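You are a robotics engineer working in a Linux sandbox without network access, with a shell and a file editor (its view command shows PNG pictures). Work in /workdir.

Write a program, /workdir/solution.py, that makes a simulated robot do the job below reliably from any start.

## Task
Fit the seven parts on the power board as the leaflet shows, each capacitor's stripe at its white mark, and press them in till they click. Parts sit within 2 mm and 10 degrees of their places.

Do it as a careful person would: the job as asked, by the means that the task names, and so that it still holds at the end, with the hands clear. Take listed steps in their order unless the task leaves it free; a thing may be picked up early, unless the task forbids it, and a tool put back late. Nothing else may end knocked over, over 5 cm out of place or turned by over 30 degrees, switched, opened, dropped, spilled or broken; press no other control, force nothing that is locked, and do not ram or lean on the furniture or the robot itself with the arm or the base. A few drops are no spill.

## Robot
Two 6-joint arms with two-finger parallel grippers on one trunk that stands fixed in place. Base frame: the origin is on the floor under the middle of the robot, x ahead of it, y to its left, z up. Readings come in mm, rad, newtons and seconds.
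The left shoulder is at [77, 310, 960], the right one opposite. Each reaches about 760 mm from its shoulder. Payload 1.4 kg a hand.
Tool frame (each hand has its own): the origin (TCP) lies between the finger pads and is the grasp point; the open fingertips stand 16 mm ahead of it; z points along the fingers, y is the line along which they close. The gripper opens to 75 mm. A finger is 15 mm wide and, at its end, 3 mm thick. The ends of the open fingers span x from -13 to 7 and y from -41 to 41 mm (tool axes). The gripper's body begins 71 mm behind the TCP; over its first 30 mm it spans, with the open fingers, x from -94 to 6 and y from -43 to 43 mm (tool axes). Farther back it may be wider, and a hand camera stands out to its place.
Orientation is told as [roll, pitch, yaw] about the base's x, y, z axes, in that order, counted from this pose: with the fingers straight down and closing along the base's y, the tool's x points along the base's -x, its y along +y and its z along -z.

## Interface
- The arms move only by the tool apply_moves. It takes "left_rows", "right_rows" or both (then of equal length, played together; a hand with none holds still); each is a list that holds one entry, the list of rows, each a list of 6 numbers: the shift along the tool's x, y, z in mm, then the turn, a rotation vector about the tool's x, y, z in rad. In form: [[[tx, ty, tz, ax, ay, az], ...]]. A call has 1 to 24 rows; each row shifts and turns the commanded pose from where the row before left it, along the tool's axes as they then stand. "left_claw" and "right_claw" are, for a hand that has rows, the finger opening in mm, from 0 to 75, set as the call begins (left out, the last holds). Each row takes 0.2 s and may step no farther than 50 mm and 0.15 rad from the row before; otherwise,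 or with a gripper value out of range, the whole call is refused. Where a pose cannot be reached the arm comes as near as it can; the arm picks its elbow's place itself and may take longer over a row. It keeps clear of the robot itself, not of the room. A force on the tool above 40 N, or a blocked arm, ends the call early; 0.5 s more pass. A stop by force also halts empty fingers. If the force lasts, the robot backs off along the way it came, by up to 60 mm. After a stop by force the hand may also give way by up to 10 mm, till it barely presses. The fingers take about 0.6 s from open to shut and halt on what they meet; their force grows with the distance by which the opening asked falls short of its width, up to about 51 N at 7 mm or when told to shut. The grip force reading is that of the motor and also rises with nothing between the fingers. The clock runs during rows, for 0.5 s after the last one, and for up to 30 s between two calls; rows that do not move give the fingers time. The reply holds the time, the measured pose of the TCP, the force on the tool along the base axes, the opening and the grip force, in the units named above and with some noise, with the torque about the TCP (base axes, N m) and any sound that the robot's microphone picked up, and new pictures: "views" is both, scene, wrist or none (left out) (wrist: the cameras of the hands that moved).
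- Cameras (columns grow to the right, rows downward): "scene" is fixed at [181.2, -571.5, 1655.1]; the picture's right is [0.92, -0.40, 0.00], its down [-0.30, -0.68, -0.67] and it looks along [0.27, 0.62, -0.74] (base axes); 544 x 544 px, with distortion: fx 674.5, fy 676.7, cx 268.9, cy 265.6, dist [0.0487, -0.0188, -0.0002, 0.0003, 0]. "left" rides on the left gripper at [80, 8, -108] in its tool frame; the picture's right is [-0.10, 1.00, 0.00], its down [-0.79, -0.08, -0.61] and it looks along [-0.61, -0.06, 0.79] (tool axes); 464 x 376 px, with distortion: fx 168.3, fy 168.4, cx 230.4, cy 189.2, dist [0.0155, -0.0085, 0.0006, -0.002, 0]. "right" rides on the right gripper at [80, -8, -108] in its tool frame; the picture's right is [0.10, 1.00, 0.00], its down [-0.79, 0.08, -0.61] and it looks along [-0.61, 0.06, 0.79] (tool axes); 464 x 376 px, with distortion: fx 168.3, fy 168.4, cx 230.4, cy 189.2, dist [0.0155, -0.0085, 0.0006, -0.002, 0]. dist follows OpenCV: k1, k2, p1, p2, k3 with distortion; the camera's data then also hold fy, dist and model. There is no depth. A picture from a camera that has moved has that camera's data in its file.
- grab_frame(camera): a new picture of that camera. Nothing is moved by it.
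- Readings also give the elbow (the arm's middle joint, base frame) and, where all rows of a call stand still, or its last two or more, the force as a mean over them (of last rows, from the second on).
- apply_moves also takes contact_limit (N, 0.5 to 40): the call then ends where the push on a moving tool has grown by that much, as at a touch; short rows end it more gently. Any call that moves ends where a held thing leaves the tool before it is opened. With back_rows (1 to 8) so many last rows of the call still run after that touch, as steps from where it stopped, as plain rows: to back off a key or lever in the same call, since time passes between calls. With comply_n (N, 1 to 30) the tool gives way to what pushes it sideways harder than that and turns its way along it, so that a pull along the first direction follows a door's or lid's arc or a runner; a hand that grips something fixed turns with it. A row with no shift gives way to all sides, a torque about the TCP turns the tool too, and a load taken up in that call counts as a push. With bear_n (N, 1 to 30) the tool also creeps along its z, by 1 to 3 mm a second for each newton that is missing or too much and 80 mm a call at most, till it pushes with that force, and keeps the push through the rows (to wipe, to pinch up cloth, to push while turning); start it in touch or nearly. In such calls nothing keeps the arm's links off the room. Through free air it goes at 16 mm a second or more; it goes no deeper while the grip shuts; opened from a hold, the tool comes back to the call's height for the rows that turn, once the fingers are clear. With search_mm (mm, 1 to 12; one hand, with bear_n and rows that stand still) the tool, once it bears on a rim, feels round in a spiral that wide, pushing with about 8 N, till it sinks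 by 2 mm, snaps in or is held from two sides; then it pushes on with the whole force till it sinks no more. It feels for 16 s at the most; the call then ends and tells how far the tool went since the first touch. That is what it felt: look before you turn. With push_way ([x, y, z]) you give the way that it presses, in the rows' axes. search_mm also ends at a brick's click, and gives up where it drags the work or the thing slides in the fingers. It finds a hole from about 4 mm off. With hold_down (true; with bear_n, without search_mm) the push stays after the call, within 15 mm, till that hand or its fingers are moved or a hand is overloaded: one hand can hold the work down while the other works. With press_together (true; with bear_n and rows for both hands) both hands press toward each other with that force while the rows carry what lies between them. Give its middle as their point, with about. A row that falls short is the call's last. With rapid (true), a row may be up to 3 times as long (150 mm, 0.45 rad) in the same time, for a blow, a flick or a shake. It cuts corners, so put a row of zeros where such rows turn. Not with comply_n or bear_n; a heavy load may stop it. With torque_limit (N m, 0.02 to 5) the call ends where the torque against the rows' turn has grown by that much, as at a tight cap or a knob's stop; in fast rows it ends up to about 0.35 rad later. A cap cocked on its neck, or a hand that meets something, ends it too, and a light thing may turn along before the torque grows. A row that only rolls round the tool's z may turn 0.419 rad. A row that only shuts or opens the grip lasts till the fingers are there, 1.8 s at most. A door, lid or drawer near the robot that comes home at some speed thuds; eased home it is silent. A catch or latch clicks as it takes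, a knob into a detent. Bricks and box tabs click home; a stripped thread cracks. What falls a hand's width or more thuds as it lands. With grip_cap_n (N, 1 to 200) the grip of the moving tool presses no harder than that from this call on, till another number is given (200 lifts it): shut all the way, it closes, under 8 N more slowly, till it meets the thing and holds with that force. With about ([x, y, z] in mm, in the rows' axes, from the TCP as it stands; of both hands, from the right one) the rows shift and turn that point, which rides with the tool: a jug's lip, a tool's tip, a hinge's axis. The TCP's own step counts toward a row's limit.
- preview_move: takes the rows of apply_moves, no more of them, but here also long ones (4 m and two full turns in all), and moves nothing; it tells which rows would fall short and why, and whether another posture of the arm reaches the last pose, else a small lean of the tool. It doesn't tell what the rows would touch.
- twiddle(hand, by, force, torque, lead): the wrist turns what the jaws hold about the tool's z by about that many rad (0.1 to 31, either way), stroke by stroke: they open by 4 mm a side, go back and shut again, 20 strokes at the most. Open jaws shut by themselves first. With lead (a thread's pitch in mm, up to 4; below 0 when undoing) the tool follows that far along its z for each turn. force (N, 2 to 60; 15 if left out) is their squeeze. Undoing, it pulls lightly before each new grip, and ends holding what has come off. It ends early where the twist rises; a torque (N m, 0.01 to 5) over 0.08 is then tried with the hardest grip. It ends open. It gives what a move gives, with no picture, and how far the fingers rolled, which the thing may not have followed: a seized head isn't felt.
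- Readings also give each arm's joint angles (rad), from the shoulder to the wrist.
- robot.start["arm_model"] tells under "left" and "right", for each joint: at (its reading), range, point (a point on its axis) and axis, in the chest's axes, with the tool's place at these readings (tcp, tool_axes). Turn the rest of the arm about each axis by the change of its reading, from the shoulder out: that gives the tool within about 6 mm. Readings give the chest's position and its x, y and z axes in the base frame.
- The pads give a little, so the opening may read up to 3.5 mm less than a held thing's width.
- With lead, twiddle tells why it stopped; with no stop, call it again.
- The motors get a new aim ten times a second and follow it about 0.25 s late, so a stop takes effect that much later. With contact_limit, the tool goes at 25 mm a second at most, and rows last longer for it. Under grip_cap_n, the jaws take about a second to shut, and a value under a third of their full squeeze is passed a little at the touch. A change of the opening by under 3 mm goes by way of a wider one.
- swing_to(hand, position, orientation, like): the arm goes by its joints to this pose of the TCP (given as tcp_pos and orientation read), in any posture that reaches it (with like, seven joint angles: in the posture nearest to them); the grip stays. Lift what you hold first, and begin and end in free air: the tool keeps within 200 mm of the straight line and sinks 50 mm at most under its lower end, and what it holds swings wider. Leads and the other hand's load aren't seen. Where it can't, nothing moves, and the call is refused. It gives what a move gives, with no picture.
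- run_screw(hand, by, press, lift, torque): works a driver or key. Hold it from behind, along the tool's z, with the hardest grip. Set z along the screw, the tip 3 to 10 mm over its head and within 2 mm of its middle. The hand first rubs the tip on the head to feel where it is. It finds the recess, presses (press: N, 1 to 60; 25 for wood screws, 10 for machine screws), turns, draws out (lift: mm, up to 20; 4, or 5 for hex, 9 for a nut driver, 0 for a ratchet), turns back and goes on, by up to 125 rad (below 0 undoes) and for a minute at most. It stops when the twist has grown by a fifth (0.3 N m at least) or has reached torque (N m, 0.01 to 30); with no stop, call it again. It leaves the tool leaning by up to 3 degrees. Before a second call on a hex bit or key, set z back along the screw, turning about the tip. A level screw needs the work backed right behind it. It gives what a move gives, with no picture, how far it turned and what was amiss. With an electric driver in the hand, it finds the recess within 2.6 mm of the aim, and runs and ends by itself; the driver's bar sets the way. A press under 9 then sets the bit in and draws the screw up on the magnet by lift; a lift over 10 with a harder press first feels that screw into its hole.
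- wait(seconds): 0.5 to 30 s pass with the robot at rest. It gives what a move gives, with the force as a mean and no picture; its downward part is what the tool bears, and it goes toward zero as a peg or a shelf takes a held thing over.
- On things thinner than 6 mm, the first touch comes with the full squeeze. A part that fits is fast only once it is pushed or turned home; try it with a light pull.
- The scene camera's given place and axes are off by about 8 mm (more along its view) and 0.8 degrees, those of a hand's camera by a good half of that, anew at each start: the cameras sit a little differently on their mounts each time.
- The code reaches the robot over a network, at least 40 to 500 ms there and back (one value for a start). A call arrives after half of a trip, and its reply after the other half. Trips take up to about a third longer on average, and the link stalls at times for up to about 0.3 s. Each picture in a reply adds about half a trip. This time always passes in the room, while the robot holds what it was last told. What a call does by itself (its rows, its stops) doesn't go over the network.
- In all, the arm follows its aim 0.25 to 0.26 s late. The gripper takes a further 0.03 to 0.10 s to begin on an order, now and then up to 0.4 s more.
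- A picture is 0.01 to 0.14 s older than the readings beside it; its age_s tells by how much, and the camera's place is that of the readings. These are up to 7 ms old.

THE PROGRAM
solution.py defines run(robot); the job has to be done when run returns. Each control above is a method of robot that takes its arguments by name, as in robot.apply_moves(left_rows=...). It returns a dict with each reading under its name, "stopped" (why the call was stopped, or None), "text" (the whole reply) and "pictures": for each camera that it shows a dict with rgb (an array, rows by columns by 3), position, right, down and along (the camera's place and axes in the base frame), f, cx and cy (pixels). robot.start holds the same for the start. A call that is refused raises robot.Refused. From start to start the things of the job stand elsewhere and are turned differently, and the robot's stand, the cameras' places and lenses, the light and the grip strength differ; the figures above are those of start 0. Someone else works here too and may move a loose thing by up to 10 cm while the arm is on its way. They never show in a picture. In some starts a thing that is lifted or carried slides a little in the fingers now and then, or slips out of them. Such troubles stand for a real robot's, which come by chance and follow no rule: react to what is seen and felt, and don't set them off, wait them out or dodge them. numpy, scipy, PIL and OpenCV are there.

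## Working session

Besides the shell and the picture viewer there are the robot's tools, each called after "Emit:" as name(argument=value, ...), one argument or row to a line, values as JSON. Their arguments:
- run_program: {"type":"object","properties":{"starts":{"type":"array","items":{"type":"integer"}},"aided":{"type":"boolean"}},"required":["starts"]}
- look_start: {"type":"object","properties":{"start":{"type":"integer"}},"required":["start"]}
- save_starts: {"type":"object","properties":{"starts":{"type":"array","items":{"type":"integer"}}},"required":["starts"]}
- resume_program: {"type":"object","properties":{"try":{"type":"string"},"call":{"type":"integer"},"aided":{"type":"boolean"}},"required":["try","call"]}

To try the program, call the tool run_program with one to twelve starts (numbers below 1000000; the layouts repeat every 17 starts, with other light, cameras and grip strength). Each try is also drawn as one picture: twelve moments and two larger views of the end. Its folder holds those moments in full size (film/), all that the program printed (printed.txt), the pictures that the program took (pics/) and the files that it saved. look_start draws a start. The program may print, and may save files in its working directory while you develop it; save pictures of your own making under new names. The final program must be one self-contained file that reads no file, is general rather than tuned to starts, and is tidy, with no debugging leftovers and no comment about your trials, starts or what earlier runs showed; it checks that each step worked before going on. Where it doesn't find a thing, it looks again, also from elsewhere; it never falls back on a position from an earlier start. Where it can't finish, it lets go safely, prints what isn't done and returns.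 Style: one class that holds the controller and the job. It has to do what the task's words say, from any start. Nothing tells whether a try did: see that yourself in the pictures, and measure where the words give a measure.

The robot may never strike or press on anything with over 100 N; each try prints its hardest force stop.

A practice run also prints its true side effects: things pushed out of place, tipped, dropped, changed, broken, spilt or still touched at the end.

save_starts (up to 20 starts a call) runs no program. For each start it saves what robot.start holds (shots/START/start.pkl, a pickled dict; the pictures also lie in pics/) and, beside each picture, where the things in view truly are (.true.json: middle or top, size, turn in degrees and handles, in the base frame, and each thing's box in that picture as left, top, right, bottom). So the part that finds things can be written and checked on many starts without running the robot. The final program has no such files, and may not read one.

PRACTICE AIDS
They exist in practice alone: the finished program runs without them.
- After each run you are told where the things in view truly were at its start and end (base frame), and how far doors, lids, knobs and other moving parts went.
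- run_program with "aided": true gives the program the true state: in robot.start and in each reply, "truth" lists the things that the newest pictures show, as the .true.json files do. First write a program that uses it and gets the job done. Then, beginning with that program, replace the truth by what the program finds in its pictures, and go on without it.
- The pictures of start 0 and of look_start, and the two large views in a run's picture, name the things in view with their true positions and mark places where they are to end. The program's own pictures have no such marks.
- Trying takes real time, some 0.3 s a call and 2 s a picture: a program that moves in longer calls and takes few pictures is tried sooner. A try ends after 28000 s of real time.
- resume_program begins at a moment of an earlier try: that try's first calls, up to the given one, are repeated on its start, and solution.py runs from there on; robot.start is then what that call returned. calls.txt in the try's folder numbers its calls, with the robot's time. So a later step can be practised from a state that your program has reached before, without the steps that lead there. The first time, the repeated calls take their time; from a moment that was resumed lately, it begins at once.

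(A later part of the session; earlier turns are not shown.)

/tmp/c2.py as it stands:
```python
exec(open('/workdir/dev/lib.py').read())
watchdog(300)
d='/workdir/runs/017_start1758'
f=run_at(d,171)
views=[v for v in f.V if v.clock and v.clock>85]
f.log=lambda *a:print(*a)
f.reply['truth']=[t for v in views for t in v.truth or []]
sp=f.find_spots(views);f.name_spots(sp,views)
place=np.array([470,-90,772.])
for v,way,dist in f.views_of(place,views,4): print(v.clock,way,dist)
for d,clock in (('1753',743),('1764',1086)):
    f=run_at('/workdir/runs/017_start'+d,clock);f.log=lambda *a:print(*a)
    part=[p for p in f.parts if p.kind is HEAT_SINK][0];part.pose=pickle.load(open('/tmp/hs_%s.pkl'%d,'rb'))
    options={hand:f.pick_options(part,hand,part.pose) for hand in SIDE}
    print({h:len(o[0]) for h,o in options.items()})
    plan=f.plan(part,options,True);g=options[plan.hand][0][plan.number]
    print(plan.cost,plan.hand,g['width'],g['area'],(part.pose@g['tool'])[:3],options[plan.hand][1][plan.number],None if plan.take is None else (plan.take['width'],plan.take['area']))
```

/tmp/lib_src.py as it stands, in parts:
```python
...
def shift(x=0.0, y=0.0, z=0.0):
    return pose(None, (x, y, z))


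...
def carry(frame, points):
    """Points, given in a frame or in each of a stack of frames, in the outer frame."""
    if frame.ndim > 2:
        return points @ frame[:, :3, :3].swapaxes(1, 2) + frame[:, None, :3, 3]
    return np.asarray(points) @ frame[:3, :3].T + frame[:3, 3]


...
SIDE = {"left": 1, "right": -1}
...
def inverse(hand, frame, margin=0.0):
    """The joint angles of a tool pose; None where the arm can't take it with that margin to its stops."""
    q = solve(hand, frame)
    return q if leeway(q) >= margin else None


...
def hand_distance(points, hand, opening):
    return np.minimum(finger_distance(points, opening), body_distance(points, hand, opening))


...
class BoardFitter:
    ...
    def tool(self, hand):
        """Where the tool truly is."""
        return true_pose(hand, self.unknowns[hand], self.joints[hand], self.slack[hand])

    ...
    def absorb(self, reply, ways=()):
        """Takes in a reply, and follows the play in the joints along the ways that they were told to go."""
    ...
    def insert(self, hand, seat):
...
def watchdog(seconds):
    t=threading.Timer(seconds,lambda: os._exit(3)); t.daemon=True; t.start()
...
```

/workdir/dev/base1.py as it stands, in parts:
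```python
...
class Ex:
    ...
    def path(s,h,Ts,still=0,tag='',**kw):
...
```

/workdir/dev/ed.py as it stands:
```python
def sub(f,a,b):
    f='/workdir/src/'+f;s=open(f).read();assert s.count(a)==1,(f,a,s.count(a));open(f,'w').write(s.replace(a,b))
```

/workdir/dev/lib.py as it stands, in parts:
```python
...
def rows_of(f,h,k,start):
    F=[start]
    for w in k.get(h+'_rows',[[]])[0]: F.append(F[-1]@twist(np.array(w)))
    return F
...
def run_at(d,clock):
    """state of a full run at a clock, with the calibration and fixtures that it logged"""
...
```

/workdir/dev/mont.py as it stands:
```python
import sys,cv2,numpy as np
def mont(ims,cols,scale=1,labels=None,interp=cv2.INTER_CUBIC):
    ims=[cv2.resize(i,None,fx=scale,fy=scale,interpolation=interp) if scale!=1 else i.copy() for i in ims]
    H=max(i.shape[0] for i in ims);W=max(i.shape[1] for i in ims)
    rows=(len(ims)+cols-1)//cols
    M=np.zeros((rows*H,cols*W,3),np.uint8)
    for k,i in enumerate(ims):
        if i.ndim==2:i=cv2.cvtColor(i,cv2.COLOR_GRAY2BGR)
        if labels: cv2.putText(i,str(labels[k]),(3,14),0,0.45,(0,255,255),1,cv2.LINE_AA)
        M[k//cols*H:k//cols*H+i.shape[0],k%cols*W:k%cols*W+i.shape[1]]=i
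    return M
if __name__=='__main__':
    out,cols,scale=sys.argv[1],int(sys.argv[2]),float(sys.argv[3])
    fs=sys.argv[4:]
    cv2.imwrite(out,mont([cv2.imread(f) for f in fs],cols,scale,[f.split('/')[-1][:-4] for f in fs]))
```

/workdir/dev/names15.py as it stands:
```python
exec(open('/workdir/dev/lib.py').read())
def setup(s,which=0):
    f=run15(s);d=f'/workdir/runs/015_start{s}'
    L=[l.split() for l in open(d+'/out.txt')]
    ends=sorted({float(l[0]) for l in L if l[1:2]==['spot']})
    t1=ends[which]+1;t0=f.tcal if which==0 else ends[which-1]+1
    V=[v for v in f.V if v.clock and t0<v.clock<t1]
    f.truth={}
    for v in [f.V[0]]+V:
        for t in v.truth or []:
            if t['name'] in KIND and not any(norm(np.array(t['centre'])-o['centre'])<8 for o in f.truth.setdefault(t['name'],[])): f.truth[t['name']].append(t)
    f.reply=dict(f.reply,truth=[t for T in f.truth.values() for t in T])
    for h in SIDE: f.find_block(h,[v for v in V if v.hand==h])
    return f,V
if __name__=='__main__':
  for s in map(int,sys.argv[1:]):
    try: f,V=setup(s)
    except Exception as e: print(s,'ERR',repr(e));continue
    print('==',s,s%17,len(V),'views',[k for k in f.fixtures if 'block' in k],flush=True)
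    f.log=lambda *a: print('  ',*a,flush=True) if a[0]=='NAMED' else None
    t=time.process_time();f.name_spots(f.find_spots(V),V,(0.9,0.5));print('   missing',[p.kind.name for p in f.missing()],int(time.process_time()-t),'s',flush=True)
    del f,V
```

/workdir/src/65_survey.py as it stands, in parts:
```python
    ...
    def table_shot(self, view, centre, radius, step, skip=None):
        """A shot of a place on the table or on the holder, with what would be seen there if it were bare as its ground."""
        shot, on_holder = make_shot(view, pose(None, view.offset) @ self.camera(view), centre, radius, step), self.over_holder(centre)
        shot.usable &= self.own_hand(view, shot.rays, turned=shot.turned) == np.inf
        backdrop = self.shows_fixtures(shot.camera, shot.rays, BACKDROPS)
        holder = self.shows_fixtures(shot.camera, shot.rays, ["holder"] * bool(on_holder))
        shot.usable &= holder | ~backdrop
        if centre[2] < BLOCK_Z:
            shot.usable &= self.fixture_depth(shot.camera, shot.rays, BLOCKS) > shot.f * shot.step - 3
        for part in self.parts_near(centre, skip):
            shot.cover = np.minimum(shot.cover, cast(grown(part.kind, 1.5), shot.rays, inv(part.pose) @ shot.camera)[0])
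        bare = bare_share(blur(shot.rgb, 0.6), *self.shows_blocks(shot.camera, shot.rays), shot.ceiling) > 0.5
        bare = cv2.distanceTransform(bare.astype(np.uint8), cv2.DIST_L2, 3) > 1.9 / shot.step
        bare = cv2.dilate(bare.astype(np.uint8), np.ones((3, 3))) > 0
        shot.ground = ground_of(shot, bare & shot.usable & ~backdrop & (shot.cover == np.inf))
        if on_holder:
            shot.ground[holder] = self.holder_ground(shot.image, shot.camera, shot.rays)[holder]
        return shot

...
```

View /tmp/a.png

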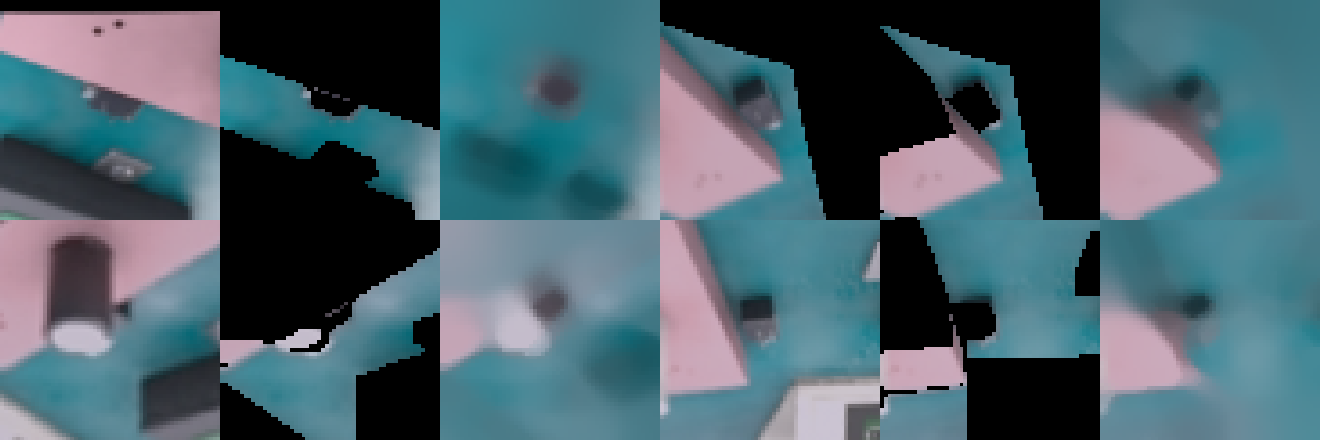

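```bash
cd /workdir; python3 - <<'E'
import sys;sys.path.insert(0,'/workdir/dev')
from ed import sub
sub('65_survey.py','cv2.DIST_L2, 3) > 1.9 / shot.step','cv2.DIST_L2, 3) > max(1.9 / shot.step, 2)')
E
cat dev/nameval.py; OMP_NUM_THREADS=1 timeout 350 python3 /tmp/c2.py | cut -c1-250 | grep -A2 "spot \[470"
```

```text
exec(open('/workdir/dev/names15.py').read().split("if __name__")[0])
def setup16(d):
    L=[l.split() for l in open(d+'/out.txt')];t1=min(float(l[0]) for l in L if l[1:2]==['spot'])+1;t0=[float(l[0]) for l in L if l[1:2]==['leaflet']][1]+1
    f=run_at(d,t1);V=[v for v in f.V if v.clock and t0<v.clock<t1];f.truth={}
    for v in [f.V[0]]+V:
        for t in v.truth or []:
            if t['name'] in KIND and not any(norm(np.array(t['centre'])-o['centre'])<8 for o in f.truth.setdefault(t['name'],[])): f.truth[t['name']].append(t)
    return f,V
for a in sys.argv[1:]:
    f,V=setup(int(a)) if a.isdigit() else setup16('/workdir/runs/'+a)
    n=[0];f.log=lambda *a: n.__setitem__(0,n[0]+(a[0]=='  again'))
    t=time.process_time();f.name_spots(f.find_spots(V),V);out=[]
    for p in f.parts:
        if p.pose is None: out.append(p.kind.name[:5]+':-');continue
        c=carry(p.pose,(0,0,(p.kind.height-5)/2));T=min(f.truth[p.kind.name],key=lambda t:norm(c-t['centre']))
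        dy=(np.degrees(np.arctan2(p.pose[1,0],p.pose[0,0]))-T['yaw']+180)%360-180;dt=np.degrees(np.arccos(np.clip(p.pose[2,2],-1,1)))-T['tilt']
        if p.kind.half_turn: dy=(dy+90)%180-90
        ok=norm(c-T['centre'])<25 and abs(dt)<15 and abs(dy)<20
        out.append('%.2f'%p.fits[0].miss if ok else '[%s d%.0f y%.0f t%.0f/%d m%.2f w%s]'%(p.kind.name[:5],norm(c-T['centre']),dy,dt+T['tilt'],T['tilt'],p.fits[0].miss,[int(w.cost) for w in p.ways][1:3]))
    print(a,'L%d'%(int(a[-4:])%17),*out,'again',n[0],int(time.process_time()-t),'s',flush=True);del f,V
spot [470. -90. 772.] [('barrel jack', -1079, np.float64(0.07), 2042), ('barrel jack', -1064, np.float64(0.07), 2035), ('barrel jack', -978, np.float64(0.1), 2034)]
NAMED barrel jack vs [ 5.3 -1.1  0.9] yaw 9/10 tilt 177/180 [0, 14, 100]
170.6 [ 0.39 -0.65  0.65] 145.41514112341554
```

```bash
cd /workdir; (OMP_NUM_THREADS=1 timeout 1500 python3 dev/nameval.py 1717 1718 1720 1722 1723 1725 1726 1727 1728 1732 1733 017_start1752 017_start1753 017_start1755 017_start1758 017_start1760 017_start1761 017_start1763 017_start1764 017_start1765 > /tmp/nameval.txt 2>&1 &) ; sed -n '/===== large/,$p' runs/017_start1754/out.txt | cut -c1-250 | head -70
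```

```text
1024 ===== large capacitor 203.13
1024 PICK large capacitor right 3.39 seat 22.00 70.91 [ 0.45 -0.22 -0.86]
1035 confirm large capacitor [ 1.69  0.39 -1.68  0.03  0.04  0.39] miss 0.10 0.09 1247 -5548.52 [0] vs [-5.6 -2.9 -1.8] yaw -160/-160 tilt 0/0
1037   approach right [ 3.15 -0.5  -2.24  0.22 -0.29 -0.33] [ -9.   9. -14.   3.   9.   3.] [-0.8 -0.3  0.8]
1039   approach right [-0.17 -0.11  0.44  0.06  0.18 -0.14] [ 1. -3.  5. -4. -2. -3.] [-1.5 -0.3  0. ]
1039 confirm large capacitor [ 0.55 -1.32 -0.18  0.07  0.18  0.13] miss 0.09 0.07 1547 -8405.91 [0] vs [-5.1 -4.3 -2. ] yaw -160/-160 tilt 0/0
1042   approach right [ 0.88 -1.17  1.05  0.08  0.09  0.35] [ 2.  0. -6.  5. -1.  7.] [-1.2 -1.6 -0.7]
1044   approach right [-2.12  1.09 -1.38 -0.26 -0.26 -0.15] [ 0.  3.  3.  2.  0. -7.] [-1.  -0.9  0.8]
1046   approach right [ 2.95 -0.67  1.07  0.31  0.56 -0.12] [-1. -6.  3. -9. -4.  4.] [-0.8 -1.2 -0.4]
1048 closing right 21.40 22
1049 closed right 20.60 22 49.40 [-1.2 -1.5  0.2]
1063 inspect large capacitor [-1.08  0.59 -0.22  0.55 -0.41 -0.  ] sd [0.36 0.16 0.55 0.39 0.25 0.58] miss 0.09 3359 [-3924, -3530, -2087, -2577, -2687, -2646, -2363] [0] [-0.92 -2.99  0.46] vs [-5.   2.1  1.7] yaw -154/-154 tilt 56/56
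1063 PLAN large capacitor right 2.17 seat 84.52835884312114
1071 sight right (np.float32(0.8499578), array([-0.06,  1.37, -0.36,  0.  ,  0.01,  0.01]))
1071 grip right large capacitor [ 1.16 -0.09 -2.84 -1.32 -2.86 -1.31] miss 0.36 1533 -2279.12 vs [-6.1 -3.2  0.9] yaw -88/-90 tilt 3/1
1074 !!! the large capacitor has shifted in the fingers
1088 inspect large capacitor [-0.88  0.09  2.52  0.81  3.57  0.51] sd [0.4  0.15 0.63 0.37 0.21 0.54] miss 0.09 3254 [-4157, -4147, -4090, -3790, -2403, -3001, -2993, -2826, -2513] [0] [-0.63 -1.23 -1.82] vs [-4.9  0.4  1.2] yaw -145/-145 tilt 69/69
1088 PLAN large capacitor right 2.14 seat 85.95932027122002
1097 sight right (np.float32(0.85560167), array([-2.82,  0.54, -0.2 ,  0.  ,  0.01,  0.01]))
1097 grip right large capacitor [ 0.69 -0.05 -2.46 -1.07 -2.88 -0.46] miss 0.28 1529 -2036.36 vs [-7.1 -1.3  0.9] yaw -89/-91 tilt 3/0
1100 !!! the large capacitor has shifted in the fingers
1115 inspect large capacitor [-0.28  0.17  1.03  0.8   2.98 -0.36] sd [0.46 0.18 0.81 0.52 0.42 0.89] miss 0.16 3306 [-3832, -3833, -3833, -3499, -1848, -2175, -2227, -2090, -2228] [0] [-1.97 -1.72  0.75] vs [-5.4  0.6  2. ] yaw -136/-137 tilt 47/46
1115 PLAN large capacitor right 2.13 seat 89.75547337586245
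1124 sight right (np.float32(0.863948), array([-3.15,  0.18, -0.  ,  0.  ,  0.01,  0.01]))
1124 grip right large capacitor [-0.18 -0.23 -0.55  0.22 -0.75  1.61] miss 0.07 1515 -894.03 vs [-6.9 -0.7  0.4] yaw -92/-92 tilt 1/1
1124 CYCLE large capacitor 0 14 [-0.  0.  0.] [0. 0. 0.]
1130   pressed [ 0.84 -0.53  2.77  0.28  0.18 -0.07] [0.  0.  9.3] []
1130 sight right (np.float32(0.82516026), array([ 0.46,  2.17, -0.23,  0.  ,  0.  ,  0.  ]))
1130 grip right large capacitor [ 0.79 -0.18 -2.06 -1.09 -3.43  0.88] miss 0.31 1551 -2044.63 vs [-6.2 -4.  -0.2] yaw -89/-90 tilt 3/1
1130 stand large capacitor before [-1.18 -2.14  4.36  0.61 -0.25 -0.05] after [-0.78 -2.93  5.23  2.01  2.16  1.23]
1130 CYCLE large capacitor 1 14 [-0.  0.  0.] [-0.59 -1.07  0.  ]
1136   pressed [ 0.    0.44  4.25  0.62  0.51 -0.21] [0.6 0.7 2.3] []
1136 sight right (np.float32(0.7433148), array([ 0.12,  1.41, -0.31, -0.  ,  0.  ,  0.01]))
1136 grip right large capacitor [ 0.98 -0.07 -2.09 -1.36 -2.87 -0.03] miss 0.31 1551 -2006.70 vs [-6.3 -3.9  0.4] yaw -90/-92 tilt 1/3
1136 stand large capacitor before [-1.28 -0.08  5.51  0.93  0.3  -0.19] after [-1.09 -0.36  5.44  0.65 -0.23  0.74]
1136 CYCLE large capacitor 2 14 [-0.19  0.48  0.  ] [-1.23 -1.11  0.  ]
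1142 ~~ ['heard: snap']
1142   pressed [-0.55 -1.89  0.64 -0.46  0.45 -0.4 ] [1.9 2.3 6.5] ['snap']
1144 released 39.70 ['snap']
1146 ~~ ['heard: pop']
1158   approach left [ 2.92  0.99  0.98 -0.17  0.28 -0.05] [ -2.   5. -15.   5.  -1.  -1.] [-1.1  0.2 -1.1]
1160   approach left [-0.29  0.   -2.37  0.03  0.12 -0.  ] [  1.   2.   7. -10.   2.   0.] [0.1 0.2 1.3]
1162   approach left [1.56 0.26 1.26 0.04 0.11 0.01] [ -0.   2. -10.   6.   1.   0.] [ 0.4 -0.1  0.1]
1166 !!! the large capacitor doesn't click
1172   approach left [-0.3  -2.54 -1.15  0.24 -0.25 -0.11] [-2.  7. -8. -4.  3. -0.] [ 0.4  0.2 -0.2]
1174   approach left [ 0.46  0.15 -0.8  -0.34 -0.06 -0.14] [-1.  6. -7.  7.  2. -1.] [ 0.3  0.7 -0.3]
1178 !!! the large capacitor doesn't click
1188   approach left [ 0.96  2.46 -1.26  0.11  0.   -0.03] [  3.  17. -24.  10.   0.  -2.] [ 0.1 -0.3  0.9]
1190   approach left [ 0.63  2.53  0.48 -0.58  0.01  0.07] [-2. -0. -2. -8.  0.  1.] [-0.2 -0.1  0. ]
1192   approach left [ 0.5   3.44  3.86 -0.58  0.01  0.02] [  1.   2. -19.   7.   0.  -1.] [-0.1 -1.5 -0.1]
1196 !!! the large capacitor doesn't click
1204   approach left [ 1.62 -2.16 -2.44  0.06 -0.04 -0.05] [ -5.  15. -20.   4.   1.  -0.] [1.3 0.  0.1]
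1206   approach left [ 1.4  -1.19 -0.54  0.16  0.17 -0.26] [ 0.  4. -6. -2. -0. -4.] [-0.2  0.5 -0.9]
1207   approach left [ 0.57 -0.35 -0.39  0.11  0.07 -0.06] [-1.  1. -0. -2.  1.  0.] [0.8 0.5 0.1]
1212 !!! the large capacitor doesn't click
1216   approach left [ 3.03 -0.35 -1.74  0.04  0.06 -0.09] [  2.  11. -18.   5.   0.  -1.] [-0.2  0.   0.7]
1218   approach left [ 2.04  0.01 -0.62 -0.01  0.64 -0.18] [ -0.  -1.   4. -13.  -1.  -2.] [ 0.5 -0.4  0.8]
1220   approach left [ 0.96  0.17 -1.32 -0.09 -0.05 -0.12] [ 0.  7. -8.  3. -1. -2.] [ 0.8 -0.1  0.7]
1224 !!! the large capacitor doesn't click
1229   approach left [ 0.16  1.2  -1.29  0.01  0.35 -0.04] [-3.  4. -3. -5.  6. -0.] [-0.1  0.   0.8]
1231   approach left [-0.74  1.17 -0.1  -0.14 -0.03 -0.06] [-1.  2. -1. -1. -1.  0.] [-0.1  0.2  0.9]
1233   approach left [-0.26  0.17  0.52 -0.08 -0.04 -0.15] [-1. -1.  0.  0. -1. -2.] [-0.2 -0.3 -0.4]
1237 !!! the large capacitor doesn't click
1248   approach right [ 5.51  1.63  2.64 -0.09  0.7  -0.02] [ -2.   2. -19.   6.   2.   1.] [0.3 0.4 3.1]
1250   approach right [-2.05  1.05 -2.52  0.03 -0.2  -0.08] [-2.  5.  3. -3.  1.  1.] [0.2 0.6 1.4]
1252   approach right [ 0.98  1.4  -0.18 -0.09  0.14 -0.06] [ 0.  3. -7.  1. -1.  0.] [0.3 0.1 1. ]
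1256 !!! the large capacitor doesn't click
1261 END 227.66 370 302 MB
```

```bash
cd /workdir; cat > /tmp/c4.py <<'E'
exec(open('/workdir/dev/lib.py').read())
watchdog(300)
d='/workdir/runs/017_start1754'
f=run_at(d,1137)
for p in f.parts: p.pose,p.seated=f.board@shift(*p.place),True
for i,name,k,tag,r in f.T:
    if 1129<r.get('clock',0)<1150 and 'left_tcp_pos' in r:
        F={h:rows_of(f,h,k,f.command[h]) for h in SIDE if h+'_rows' in k}
        if r['clock']>1137:
            f.absorb(r,{h:[q for q in (inverse(h,x) for x in F[h][1:]) if q is not None] for h in F})
            for h in F: f.command[h]=F[h][-1]
        t=f.tool('right');op=r['right_grip_width']
        print(r['clock'],len(k.get('right_rows',[[]])[0]),(inv(f.board)@t)[:3,3],'z',(inv(f.board)@t)[:3,2],'y',(inv(f.board)@t)[:3,1],op,r['right_ft_force'],[l for l in r['text'].split('\n') if 'heard' in l])
        print('    ',[(p.kind.name[:5],round(float(hand_distance(carry(inv(t)@p.pose,p.kind.points),'right',op).min()),1)) for p in f.parts])
        print('    ',[(x['name'][:5],x['centre'],x['tilt']) for x in r.get('truth') or [] if x['name'] in ('transformer','large capacitor','heat sink')])
print(f.T[-1][4].get('truth'))
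E
OMP_NUM_THREADS=1 timeout 350 python3 /tmp/c4.py | cut -c1-350; sed -n '/===== transf/,/===== large/p' runs/017_start1754/out.txt | grep -v approach | cut -c1-200 | tail -32
```

```text
1129.6 23 [-43.53  19.78  25.16] z [-0.29  0.35 -0.89] y [-0.73 -0.68 -0.03] 20.5 [0.0, 0.0, 9.3] []
     [('barre', 65.4), ('ring ', 21.9), ('small', 58.4), ('small', 60.3), ('trans', 10.9), ('heat ', 39.7), ('large', -1.2)]
     [('trans', [500.0, 50.0, 800.0], 0), ('heat ', [454.0, 47.0, 802.0], 0), ('large', [497.0, 95.0, 808.0], 1)]
1136.0 24 [-43.53  19.78  25.16] z [-0.29  0.35 -0.89] y [-0.73 -0.68 -0.03] 20.6 [0.6, 0.7, 2.3] []
     [('barre', 65.4), ('ring ', 21.8), ('small', 58.3), ('small', 60.3), ('trans', 10.8), ('heat ', 39.7), ('large', -1.2)]
     [('trans', [500.0, 50.0, 800.0], 0), ('heat ', [454.0, 47.0, 802.0], 0), ('large', [500.0, 96.0, 808.0], 3)]
1141.9 23 [-43.61  18.56  21.59] z [-0.29  0.35 -0.89] y [-0.75 -0.67 -0.01] 20.6 [1.9, 2.3, 6.5] ['heard: snap']
     [('barre', 63.6), ('ring ', 19.3), ('small', 56.3), ('small', 57.6), ('trans', 8.8), ('heat ', 37.5), ('large', -1.5)]
     [('trans', [500.0, 50.0, 800.0], 0), ('heat ', [454.0, 47.0, 802.0], 0), ('large', [500.0, 94.0, 804.0], 0)]
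1143.0 2 [-43.67  18.33  21.38] z [-0.3   0.35 -0.89] y [-0.75 -0.66 -0.01] 20.6 [-0.2, -0.3, 5.5] []
     [('barre', 63.4), ('ring ', 19.0), ('small', 56.2), ('small', 57.4), ('trans', 8.7), ('heat ', 37.2), ('large', -1.7)]
     [('trans', [500.0, 50.0, 800.0], 0), ('heat ', [454.0, 47.0, 802.0], 0), ('large', [500.0, 94.0, 804.0], 0)]
1144.5 3 [-41.98  16.23  17.59] z [-0.29  0.34 -0.89] y [-0.75 -0.66 -0.01] 39.7 [0.6, 1.0, 1.6] []
     [('barre', 62.1), ('ring ', 12.0), ('small', 46.4), ('small', 50.2), ('trans', -0.1), ('heat ', 37.1), ('large', 7.7)]
     [('trans', [500.0, 50.0, 800.0], 0), ('heat ', [454.0, 47.0, 802.0], 0), ('large', [500.0, 94.0, 804.0], 0)]
1146.4 6 [-40.95  14.54  61.24] z [-0.29  0.34 -0.89] y [-0.75 -0.67 -0.01] 39.7 [-2.8, -3.6, -1.0] ['heard: pop']
     [('barre', 90.2), ('ring ', 32.0), ('small', 65.1), ('small', 70.8), ('trans', 22.4), ('heat ', 53.4), ('large', 15.6)]
     [('trans', [500.0, 50.0, 802.0], 0), ('heat ', [454.0, 47.0, 802.0], 0), ('large', [500.0, 94.0, 804.0], 0)]
[{'name': 'barrel jack', 'centre': [442.0, -323.0, 767.0], 'size': [22.0, 13.0, 16.0], 'yaw': 4.0, 'tilt': 35, 'foot_top_z': [756.0, 777.0]}, {'name': 'ring choke', 'centre': [454.0, 93.0, 800.0], 'size': [22.0, 14.0, 29.0], 'yaw': -88.0, 'tilt': 0, 'foot_top_z': [786.0, 815.0]}, {'name': 'small capacitor', 'centre': [509.0, 6.0, 799.0], 'size': [1
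891 closing left 29.70 30
892 closed left 28.90 30 48.10 [-1.1 -0.3  2. ]
914 inspect transformer [-0.98  0.09  0.48  0.52 -0.53 -0.19] sd [0.26 0.13 0.43 0.26 0.32 0.33] miss 0.14 5408 [-7848, -7513, -7446] [0] [ 2.86 -0.64 -2.4 ] vs [-8.3 -6.3  1.2] yaw 180/-179 tilt 57/5
914 PLAN transformer left 0.97 seat 127.01934018441833
923 sight left (np.float32(0.9090245), array([0.12, 0.82, 0.48, 0.  , 0.  , 0.  ]))
923 grip left transformer [ 0.29 -0.07 -0.4   0.06  0.05  0.02] miss 0.09 1889 -1490.92 vs [-5.9 -2.4 -1.1] yaw -90/-90 tilt 1/2
923 CYCLE transformer 0 32 [ 0. -0.  0.] [0. 0. 0.]
933   pressed [-2.48 -2.21  0.71 -0.39  0.25  0.01] [-1.7  1.2  5.3] []
933 sight left (np.float32(0.910845), array([ 0.18,  2.5 , -0.57,  0.  , -0.  , -0.  ]))
933 grip left transformer [ 1.39  0.03 -2.21  0.2  -0.68  0.07] miss 0.10 1942 -1449.41 vs [-8.5 -2.1 -1.7] yaw -90/-90 tilt 1/1
933 stand transformer before [-1.91 -1.33  3.1  -0.18 -0.08  0.03] after [-1.96 -2.69  4.58  0.55 -0.19 -0.06]
933 CYCLE transformer 1 32 [0. 0. 0.] [-0.95 -0.67  0.  ]
939 ~~ ['heard: snap']
943   pressed [-0.28 -2.68 -2.17 -0.38  0.14 -1.37] [ 0.9 -1.2  8.5] ['snap']
946 released 48.00 ['snap']
948 ===== heat sink 195.10
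948 PICK heat sink left 2.82 seat 24.00 82.44 [ 0.26  0.05 -0.96]
953 confirm heat sink [-1.27  1.82 -1.68  0.06  0.22  0.31] miss 0.11 0.14 1076 -2696.74 [0] vs [-7.3 -0.7 -1. ] yaw -78/-79 tilt 0/0
958 confirm heat sink [ 0.87 -0.07  0.89  0.11  0.05 -0.09] miss 0.11 0.09 1334 -1397.11 [0] vs [-6.4 -0.8 -0.1] yaw -79/-79 tilt 0/0
966 closing left 23.80 24
968 closed left 23.40 24 48.00 [ 0.8 -0.2  1.4]
984 inspect heat sink [-0.84 -0.03 -0.61 -0.11  0.34  0.58] sd [0.38 0.16 0.62 0.23 0.78 0.44] miss 0.19 4502 [-3293, -2168, -2722, -2495] [0] [-0.52 -0.2   0.18] vs [-6.4 -2.4  1.1] yaw -180/-179 til
984 PLAN heat sink left 2.02 seat 109.4009955028886
995 sight left (np.float32(0.87266564), array([-1.51,  0.79, -0.24,  0.  ,  0.01, -0.  ]))
995 grip left heat sink [ 0.2  -0.02 -0.2   0.04 -0.19 -0.08] miss 0.08 1322 -915.32 vs [-6.5 -1.6  0.5] yaw -90/-90 tilt 0/0
995 CYCLE heat sink 0 32 [-0.  0.  0.] [0. 0. 0.]
1001 ~~ ['heard: snap']
1005   pressed [-1.29 -0.34 -1.1  -0.04  0.15 -0.67] [-1.6  0.6  3.6] ['snap']
1007 ~~ ['heard: pop']
1007 released 42.20 ['snap', 'pop']
1022 ~~ ['heard: snap']
1024 ===== large capacitor 203.13
```

```bash
cd /workdir; cat runs/01[4-7]*/out.txt | grep "~~" | cut -d' ' -f2- | sort | uniq -c | sort -rn; cat /tmp/nameval.txt; grep -B3 -A4 "heard.*pop" runs/01[67]*/out.txt | grep -v "sight\|grip\|approach" | cut -c5-170 | head -90
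```

```text
     86 ~~ ['heard: snap']
      8 ~~ ['heard: pop']
      4 ~~ ['heard: thud']
1717 L0 0.10 0.24 0.11 0.17 0.13 0.18 0.11 again 2 36 s
1718 L1 0.09 0.20 0.12 [small d5 y-179 t88/90 m0.05 w[1, 12]] 0.15 0.12 0.10 again 1 40 s
1720 L3 0.14 0.20 0.13 0.13 0.12 0.07 0.12 again 1 40 s
1722 L5 0.12 0.22 0.19 0.16 0.13 heat :- 0.11 again 1 48 s
1723 L6 0.13 0.20 0.14 0.27 0.15 0.13 0.08 again 1 37 s
1725 L8 0.15 0.24 0.16 0.13 0.14 0.11 0.11 again 1 33 s
/017_start1752/out.txt-352 ~~ ['heard: snap']
/017_start1752/out.txt-352   pressed [-1.63  1.11 -0.75  0.54  0.18 -1.55] [-1.   1.3  4.2] ['snap']
/017_start1752/out.txt-354 released 27.90 ['snap']
/017_start1752/out.txt:356 ~~ ['heard: pop']
/017_start1752/out.txt-369 ~~ ['heard: snap']
/017_start1752/out.txt-371 ===== small capacitor 97.48

/017_start1753/out.txt-484 CYCLE ring choke 0 14 [0. 0. 0.] [0. 0. 0.]
/017_start1753/out.txt-489 ~~ ['heard: snap']
/017_start1753/out.txt-489   pressed [ 1.73 -0.47 -0.51 -0.11 -0.5   0.89] [-2.9 -2.3  4.8] ['snap']
/017_start1753/out.txt:490 ~~ ['heard: pop']
/017_start1753/out.txt-490 stand ring choke before [ 1.46  0.26  1.2   0.16 -0.4   1.27] after [ 5.23  0.09  4.58 -0.27  0.11  1.27]
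/017_start1753/out.txt-490 CYCLE ring choke 1 14 [-0. -0.  0.] [0.73 0.13 0.  ]
/017_start1753/out.txt-496 ~~ ['heard: snap']
/017_start1753/out.txt-496   pressed [ 3.66 -2.16  2.77 -0.46 -0.55  0.68] [-1.7 -1.9  7.4] ['snap', 'pop', 'snap']
/017_start1753/out.txt:497 ~~ ['heard: pop']
/017_start1753/out.txt-497 stand ring choke before [ 5.52 -0.12  4.52 -0.39 -0.75  0.62] after [ 5.45 -0.09  4.56 -0.3  -0.67  0.64]
/017_start1753/out.txt-497 CYCLE ring choke 2 14 [-0.07  0.    0.  ] [3.   0.07 0.  ]

/017_start1754/out.txt-995 CYCLE heat sink 0 32 [-0.  0.  0.] [0. 0. 0.]
/017_start1754/out.txt-1001 ~~ ['heard: snap']
/017_start1754/out.txt-1005   pressed [-1.29 -0.34 -1.1  -0.04  0.15 -0.67] [-1.6  0.6  3.6] ['snap']
/017_start1754/out.txt:1007 ~~ ['heard: pop']
/017_start1754/out.txt-1007 released 42.20 ['snap', 'pop']

/017_start1754/out.txt-1142 ~~ ['heard: snap']
/017_start1754/out.txt-1142   pressed [-0.55 -1.89  0.64 -0.46  0.45 -0.4 ] [1.9 2.3 6.5] ['snap']
/017_start1754/out.txt-1144 released 39.70 ['snap']
/017_start1754/out.txt:1146 ~~ ['heard: pop']
/017_start1754/out.txt-1166 !!! the large capacitor doesn't click

/017_start1757/out.txt-1003 CYCLE heat sink 2 32 [0.25 0.28 0.  ] [-1.74  1.79  0.  ]
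/017_start1757/out.txt-1009 ~~ ['heard: snap']
/017_start1757/out.txt-1013   pressed [-2.13 -0.3   0.68 -0.02  0.11  0.39] [2.2 2.1 7.4] ['snap']
/017_start1757/out.txt:1015 ~~ ['heard: pop']
/017_start1757/out.txt-1015 released 42.20 ['snap', 'pop']
/017_start1757/out.txt-1031 ~~ ['heard: snap']
/017_start1757/out.txt-1033 ===== large capacitor 258.88

/017_start1761/out.txt-798 CYCLE heat sink 0 32 [0. 0. 0.] [0. 0. 0.]
/017_start1761/out.txt-804 ~~ ['heard: snap']
/017_start1761/out.txt-808   pressed [-0.81 -1.13 -1.25 -0.05 -0.41  1.13] [0.4 0.2 7.1] ['snap']
/017_start1761/out.txt:810 ~~ ['heard: pop']
/017_start1761/out.txt-810 released 42.30 ['snap', 'pop']
/017_start1761/out.txt-828 ~~ ['heard: snap']

/017_start1765/out.txt-655 CYCLE barrel jack 6 14 [-0.82 -1.15  0.  ] [3.   0.15 0.  ]
/017_start1765/out.txt-662 ~~ ['heard: snap']
/017_start1765/out.txt-662   pressed [ 4.67 -1.43  0.33 -0.61  0.32 -0.88] [ 2.  -1.1  1.5] ['snap']
/017_start1765/out.txt:663 ~~ ['heard: pop']
/017_start1765/out.txt-666 !!! the barrel jack has shifted in the fingers
/017_start1765/out.txt-680 inspect barrel jack [-3.93 -0.09  5.79 -0.01  1.01  0.52] sd [0.67 0.18 1.1  0.51 0.95 0.42] miss 0.06 2151 [-3009, -3017, -3018, -2387, -2
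```

```bash
cd /workdir; sed -n '/===== transf/,$p' runs/017_start1760/out.txt | grep -v "approach\|sight\|spot\|again\|block" | cut -c1-215 | head -90; grep -n "transformer" runs/017_start1760/out.txt | grep NAMED | cut -c1-150
```

```text
626 ===== transformer 160.35
626 PICK transformer left 3.59 seat 30.00 118.70 [ 0.69  0.18 -0.7 ]
630 confirm transformer [ 0.61  0.26 -0.03  0.04  0.19  0.2 ] miss 0.16 0.20 1322 -10998.25 [0, 116] vs [-1.9  1.4  0.8] yaw -75/-75 tilt 0/0
634 confirm transformer [ 0.41  0.33  0.23  0.04  0.07 -0.07] miss 0.17 0.20 1577 -13304.17 [0, 116] vs [-1.5  1.7  1. ] yaw -75/-75 tilt 0/0
640 closing left 29.80 30
641 closed left 28.90 30 53.80 [-0.5  0.6  0. ]
654 ~~ ['heard: thud']
654 !! drive ['heard: thud', 'stopped in row 23 (left hand): the held thing left the tool; the commanded pose is now the measured one']
654 !!! the transformer slipped out of the left hand
812 NAMED transformer vs [-1.9  0.8  0.3] yaw -101/176 tilt 89/90 [0, 144]
812 PICK transformer right 10.80 pass 23.00 26.46 [ 0.45  0.23 -0.86]
824 confirm transformer [ 1.26 -0.46 -0.13 -0.25 -0.2   0.04] miss 0.11 0.03 1050 -3511.40 [0, 175] vs [-0.6  0.4  0.1] yaw -116/176 tilt 89/90
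829 confirm transformer [ 1.58  1.05 -1.25 -0.06 -0.04  0.06] miss 0.11 0.10 1238 -8652.06 [0, 175] vs [ 1.   1.4 -1.1] yaw -120/176 tilt 89/90
834 closing right 23.20 23.00
835 closed right 22.80 23.00 53.60 [-0.5  0.5 -0.3]
849 inspect transformer [-1.61 -0.03 -0.21 -0.28 -0.71 -0.54] sd [0.21 0.12 0.34 0.17 0.37 0.19] miss 0.14 5191 [-8492, -8193, -8119] [0] [ 3.52 -0.01 -0.94] vs [-1.3  4.3  2.1] yaw -110/-110 tilt 59/60
849 PLAN transformer right 11.50 lay 26.616384990816414
888 NAMED transformer vs [-3.6  0.   1.4] yaw 76/-125 tilt 91/90 [0, 110]
888 PICK transformer right 11.32 pass 23.00 39.41 [-0.01 -0.02 -1.  ]
900 confirm transformer [ 0.24 -0.83  0.45  0.23 -0.05 -0.06] miss 0.08 0.08 1355 -5968.16 [0, 119] vs [-3.3 -0.8  1.8] yaw 75/-125 tilt 91/90
905 confirm transformer [-0.18 -0.19  0.25 -0.03 -0.07  0.01] miss 0.08 0.07 1642 -5886.13 [0, 119] vs [-3.5 -1.   2.1] yaw 79/-125 tilt 91/90
910 closing right 23.80 23.00
911 closed right 23.20 23.00 52.90 [-0.1 -0.2  0.6]
927 inspect transformer [-2.11 -0.05  2.81  0.21 -1.11 -1.32] sd [0.3  0.12 0.4  0.11 0.29 0.16] miss 0.13 5236 [-9519, -9251, -9121] [0] [ 2.34 -0.09 -2.58] vs [-1.4  4.2  1.6] yaw -96/-96 tilt 31/31
927 PLAN transformer right 10.03 ('pass', np.float64(23.0), np.float64(65.06239522543723), array([2.73])) 37.28904225281338
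931 grip right transformer [-0.31  0.07  0.29 -0.21 -0.38  0.18] miss 0.06 1645 -2390.34 vs [-0.6  3.7  2.2] yaw -118/-118 tilt 56/56
937 offered transformer [ 0.05  0.04 -1.29 -0.16  0.    0.4 ] lined [1.67 2.82 0.7 ] sd [0.52 0.34 1.21] miss 0.21 863 -920.27
941 offered transformer [ 0.35  0.05 -2.8  -0.32  0.09  0.39] lined [1.81 2.65 0.92] sd [0.33 0.24 0.81] miss 0.30 1851 -2100.27
950 closing left 23.70 23.00
951 closed left 23.00 23.00 52.80 [-1.2 -0.5  0.7]
970 inspect transformer [ 0.41  0.03  0.38  0.18  5.77 -0.03] sd [0.41 0.19 0.62 0.39 0.7  0.32] miss 0.13 4180 [-5811, -5558] [0] [-2.59 -0.33  0.11] vs [-0.2  0.4 -1.6] yaw -115/-119 tilt 42/47
970 PLAN transformer left 5.57 seat 62.84278515986266
978 grip left transformer [ 0.87 -0.09 -1.02 -0.13 -2.34  0.24] miss 0.27 1144 -1646.32 vs [-1.6  3.6  0. ] yaw -90/-90 tilt 2/5
978 CYCLE transformer 0 32 [-0. -0.  0.] [0. 0. 0.]
988   pressed [-0.53 -1.37  2.12 -0.33  0.22  0.35] [-1.4  0.7  6.1] []
988 grip left transformer [ 0.04 -0.17 -0.51  0.04 -4.79  0.26] miss 0.17 1155 -1445.18 vs [-1.9  2.9 -1.4] yaw -90/-90 tilt 2/4
988 stand transformer before [-0.7  -0.74  4.36 -0.38 -0.3   0.59] after [ 0.77 -0.81  4.66 -0.46 -2.75  0.46]
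988 CYCLE transformer 1 14 [-0.  0.  0.] [-0.35 -0.37  0.  ]
993   pressed [ 1.27  1.43  2.77  0.24 -0.13  0.18] [ 3.  -0.6  6.7] []
993 grip left transformer [ 0.36 -0.14 -0.97  0.08 -4.92  0.25] miss 0.16 1159 -1368.46 vs [-1.8  3.4 -0.9] yaw -90/-90 tilt 1/1
993 stand transformer before [ 1.68  2.28  4.45  0.27 -0.59  0.12] after [ 1.15  2.3   4.54  0.23 -0.72  0.09]
993 CYCLE transformer 2 14 [0.06 0.21 0.  ] [0.49 0.77 0.  ]
1000   pressed [ 1.84  1.32  3.12  0.3  -0.03 -0.02] [ 3.  -0.8  6.8] []
1000 grip left transformer [ 0.59 -0.09 -1.3   0.08 -4.59  0.14] miss 0.10 1163 -1001.50 vs [-1.8  3.5 -0.6] yaw -91/-91 tilt 0/1
1000 stand transformer before [ 1.16  0.99  4.6   0.26 -0.49 -0.05] after [ 0.7   1.01  4.66  0.18 -0.16  0.03]
1000 CYCLE transformer 3 32 [-0.14  0.47  0.  ] [1.07 1.27 0.  ]
1010   pressed [-0.09 -1.45  2.05 -0.1   0.08  0.29] [-1.1  0.8  6.9] []
1010 grip left transformer [ 0.48 -0.12 -1.05  0.08 -4.78  0.14] miss 0.14 1159 -1235.15 vs [-1.8  3.5 -1.8] yaw -89/-89 tilt 0/1
1010 stand transformer before [-1.19 -1.84  4.69  0.04 -0.43  0.38] after [-0.9  -1.86  4.6   0.04 -0.62  0.38]
1010 CYCLE transformer 4 32 [ 0.43 -0.43  0.  ] [0.47 0.35 0.  ]
1020   pressed [-0.14 -0.73  2.6  -0.37  0.15 -0.02] [1.6 1.2 7.8] []
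1020 grip left transformer [ 0.69 -0.11 -1.41  0.1  -5.09  0.14] miss 0.14 1166 -1220.67 vs [-2.   3.  -1.1] yaw -90/-90 tilt 0/1
1020 stand transformer before [-1.06 -0.71  4.46 -0.27 -0.04 -0.08] after [-1.4  -0.71  4.56 -0.28 -0.35 -0.1 ]
1020 CYCLE transformer 5 14 [-0.03 -0.79  0.  ] [-0.06 -0.01  0.  ]
1026   pressed [ 2.47  0.63  2.94  0.3  -0.19 -0.14] [2.  0.  5.7] []
1026 grip left transformer [ 0.82 -0.09 -1.48  0.08 -4.65  0.17] miss 0.11 1168 -1006.51 vs [-1.7  4.2 -0.9] yaw -90/-90 tilt 1/1
1026 stand transformer before [ 2.75  1.07  4.64  0.34 -0.54 -0.14] after [ 2.52  1.1   4.6   0.37 -0.1  -0.14]
1026 CYCLE transformer 6 14 [ 0.38 -0.3   0.  ] [1.32 0.53 0.  ]
1032   pressed [ 1.21 -0.83  2.91 -0.2  -0.17 -0.08] [3.  0.7 7.1] []
1032 grip left transformer [ 0.78 -0.1  -1.34 -0.   -4.47  0.25] miss 0.10 1166 -967.58 vs [-1.2  4.1 -0.9] yaw -89/-89 tilt 0/2
1032 stand transformer before [ 0.06 -1.4   4.67 -0.13 -0.79 -0.29] after [ 0.15 -1.39  4.61 -0.02 -0.61 -0.27]
1032 CYCLE transformer 7 32 [0.85 0.18 0.  ] [ 1.35 -0.17  0.  ]
1042   pressed [ 1.34 -0.52  2.22 -0.2   0.05 -0.16] [ 0.4 -1.   6.7] []
1042 grip left transformer [ 0.7  -0.12 -1.12  0.1  -4.71  0.23] miss 0.14 1169 -1222.38 vs [-1.7  3.4 -1.6] yaw -93/-93 tilt 0/2
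1042 stand transformer before [ 0.14  0.07  4.71  0.03 -0.53  0.1 ] after [ 0.41  0.04  4.61 -0.05 -0.77  0.03]
1042 CYCLE transformer 8 32 [0.74 1.63 0.  ] [ 1.42 -0.14  0.  ]
1052   pressed [ 0.5  -0.94  2.5  -0.32  0.27 -0.07] [-0.6  1.3  7.3] []
1052 grip left transformer [ 0.75 -0.14 -1.22  0.16 -5.02  0.24] miss 0.15 1175 -1296.52 vs [-1.7  3.7 -1.2] yaw -91/-91 tilt 0/1
1052 stand transformer before [-0.86 -0.48  4.61 -0.07 -0.17 -0.04] after [-0.9  -0.51  4.64 -0.1  -0.49 -0.1 ]
1055 !!! the transformer doesn't go into its holes
1068 inspect transformer [-0.46  0.04  1.83 -0.01  6.32 -0.04] sd [0.48 0.17 0.76 0.35 0.48 0.28] miss 0.15 4242 [-6787, -6784, -6781, -6773, -6523] [0, 14] [-2.37  0.02 -1.28] vs [-1.6 -1.1 -1.4] yaw -115/-119 tilt
1077 !! drive ['stopped in row 24 (left hand): the held thing left the tool; the commanded pose is now the measured one']
1077 !!! the transformer slipped out of the left hand
1296 NAMED transformer vs [-1.8 -1.2 -0.5] yaw -144/-144 tilt 94/93 [0, 66]
1296 PICK transformer right 12.29 pass 30.00 36.40 [ 0.03 -0.06 -1.  ]
1315 confirm transformer [ 0.35 -0.01  0.99  0.42  0.5  -0.12] miss 0.10 0.10 1491 -9157.27 [0, 125] vs [-1.4 -1.2  0.5] yaw -144/-144 tilt 93/93
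1319 confirm transformer [ 0.46  0.38  0.39 -0.11 -0.09 -0.04] miss 0.09 0.06 1858 -9954.20 [0, 125] vs [-1.  -0.8  0.9] yaw -144/-144 tilt 94/93
1326 closing right 29.60 30
1327 closed right 28.90 30 56.00 [-1.1 -0.3  0.7]
1346 END 315.82 344 276 MB
26:194 NAMED transformer vs [-2.5  1.1  0.8] yaw -75/-75 tilt 0/0 [0, 109]
174:812 NAMED transformer vs [-1.9  0.8  0.3] yaw -101/176 tilt 89/90 [0, 144]
189:888 NAMED transformer vs [-3.6  0.   1.4] yaw 76/-125 tilt 91/90 [0, 110]
274:1296 NAMED transformer vs [-1.8 -1.2 -0.5] yaw -144/-144 tilt 94/93 [0, 66]
```

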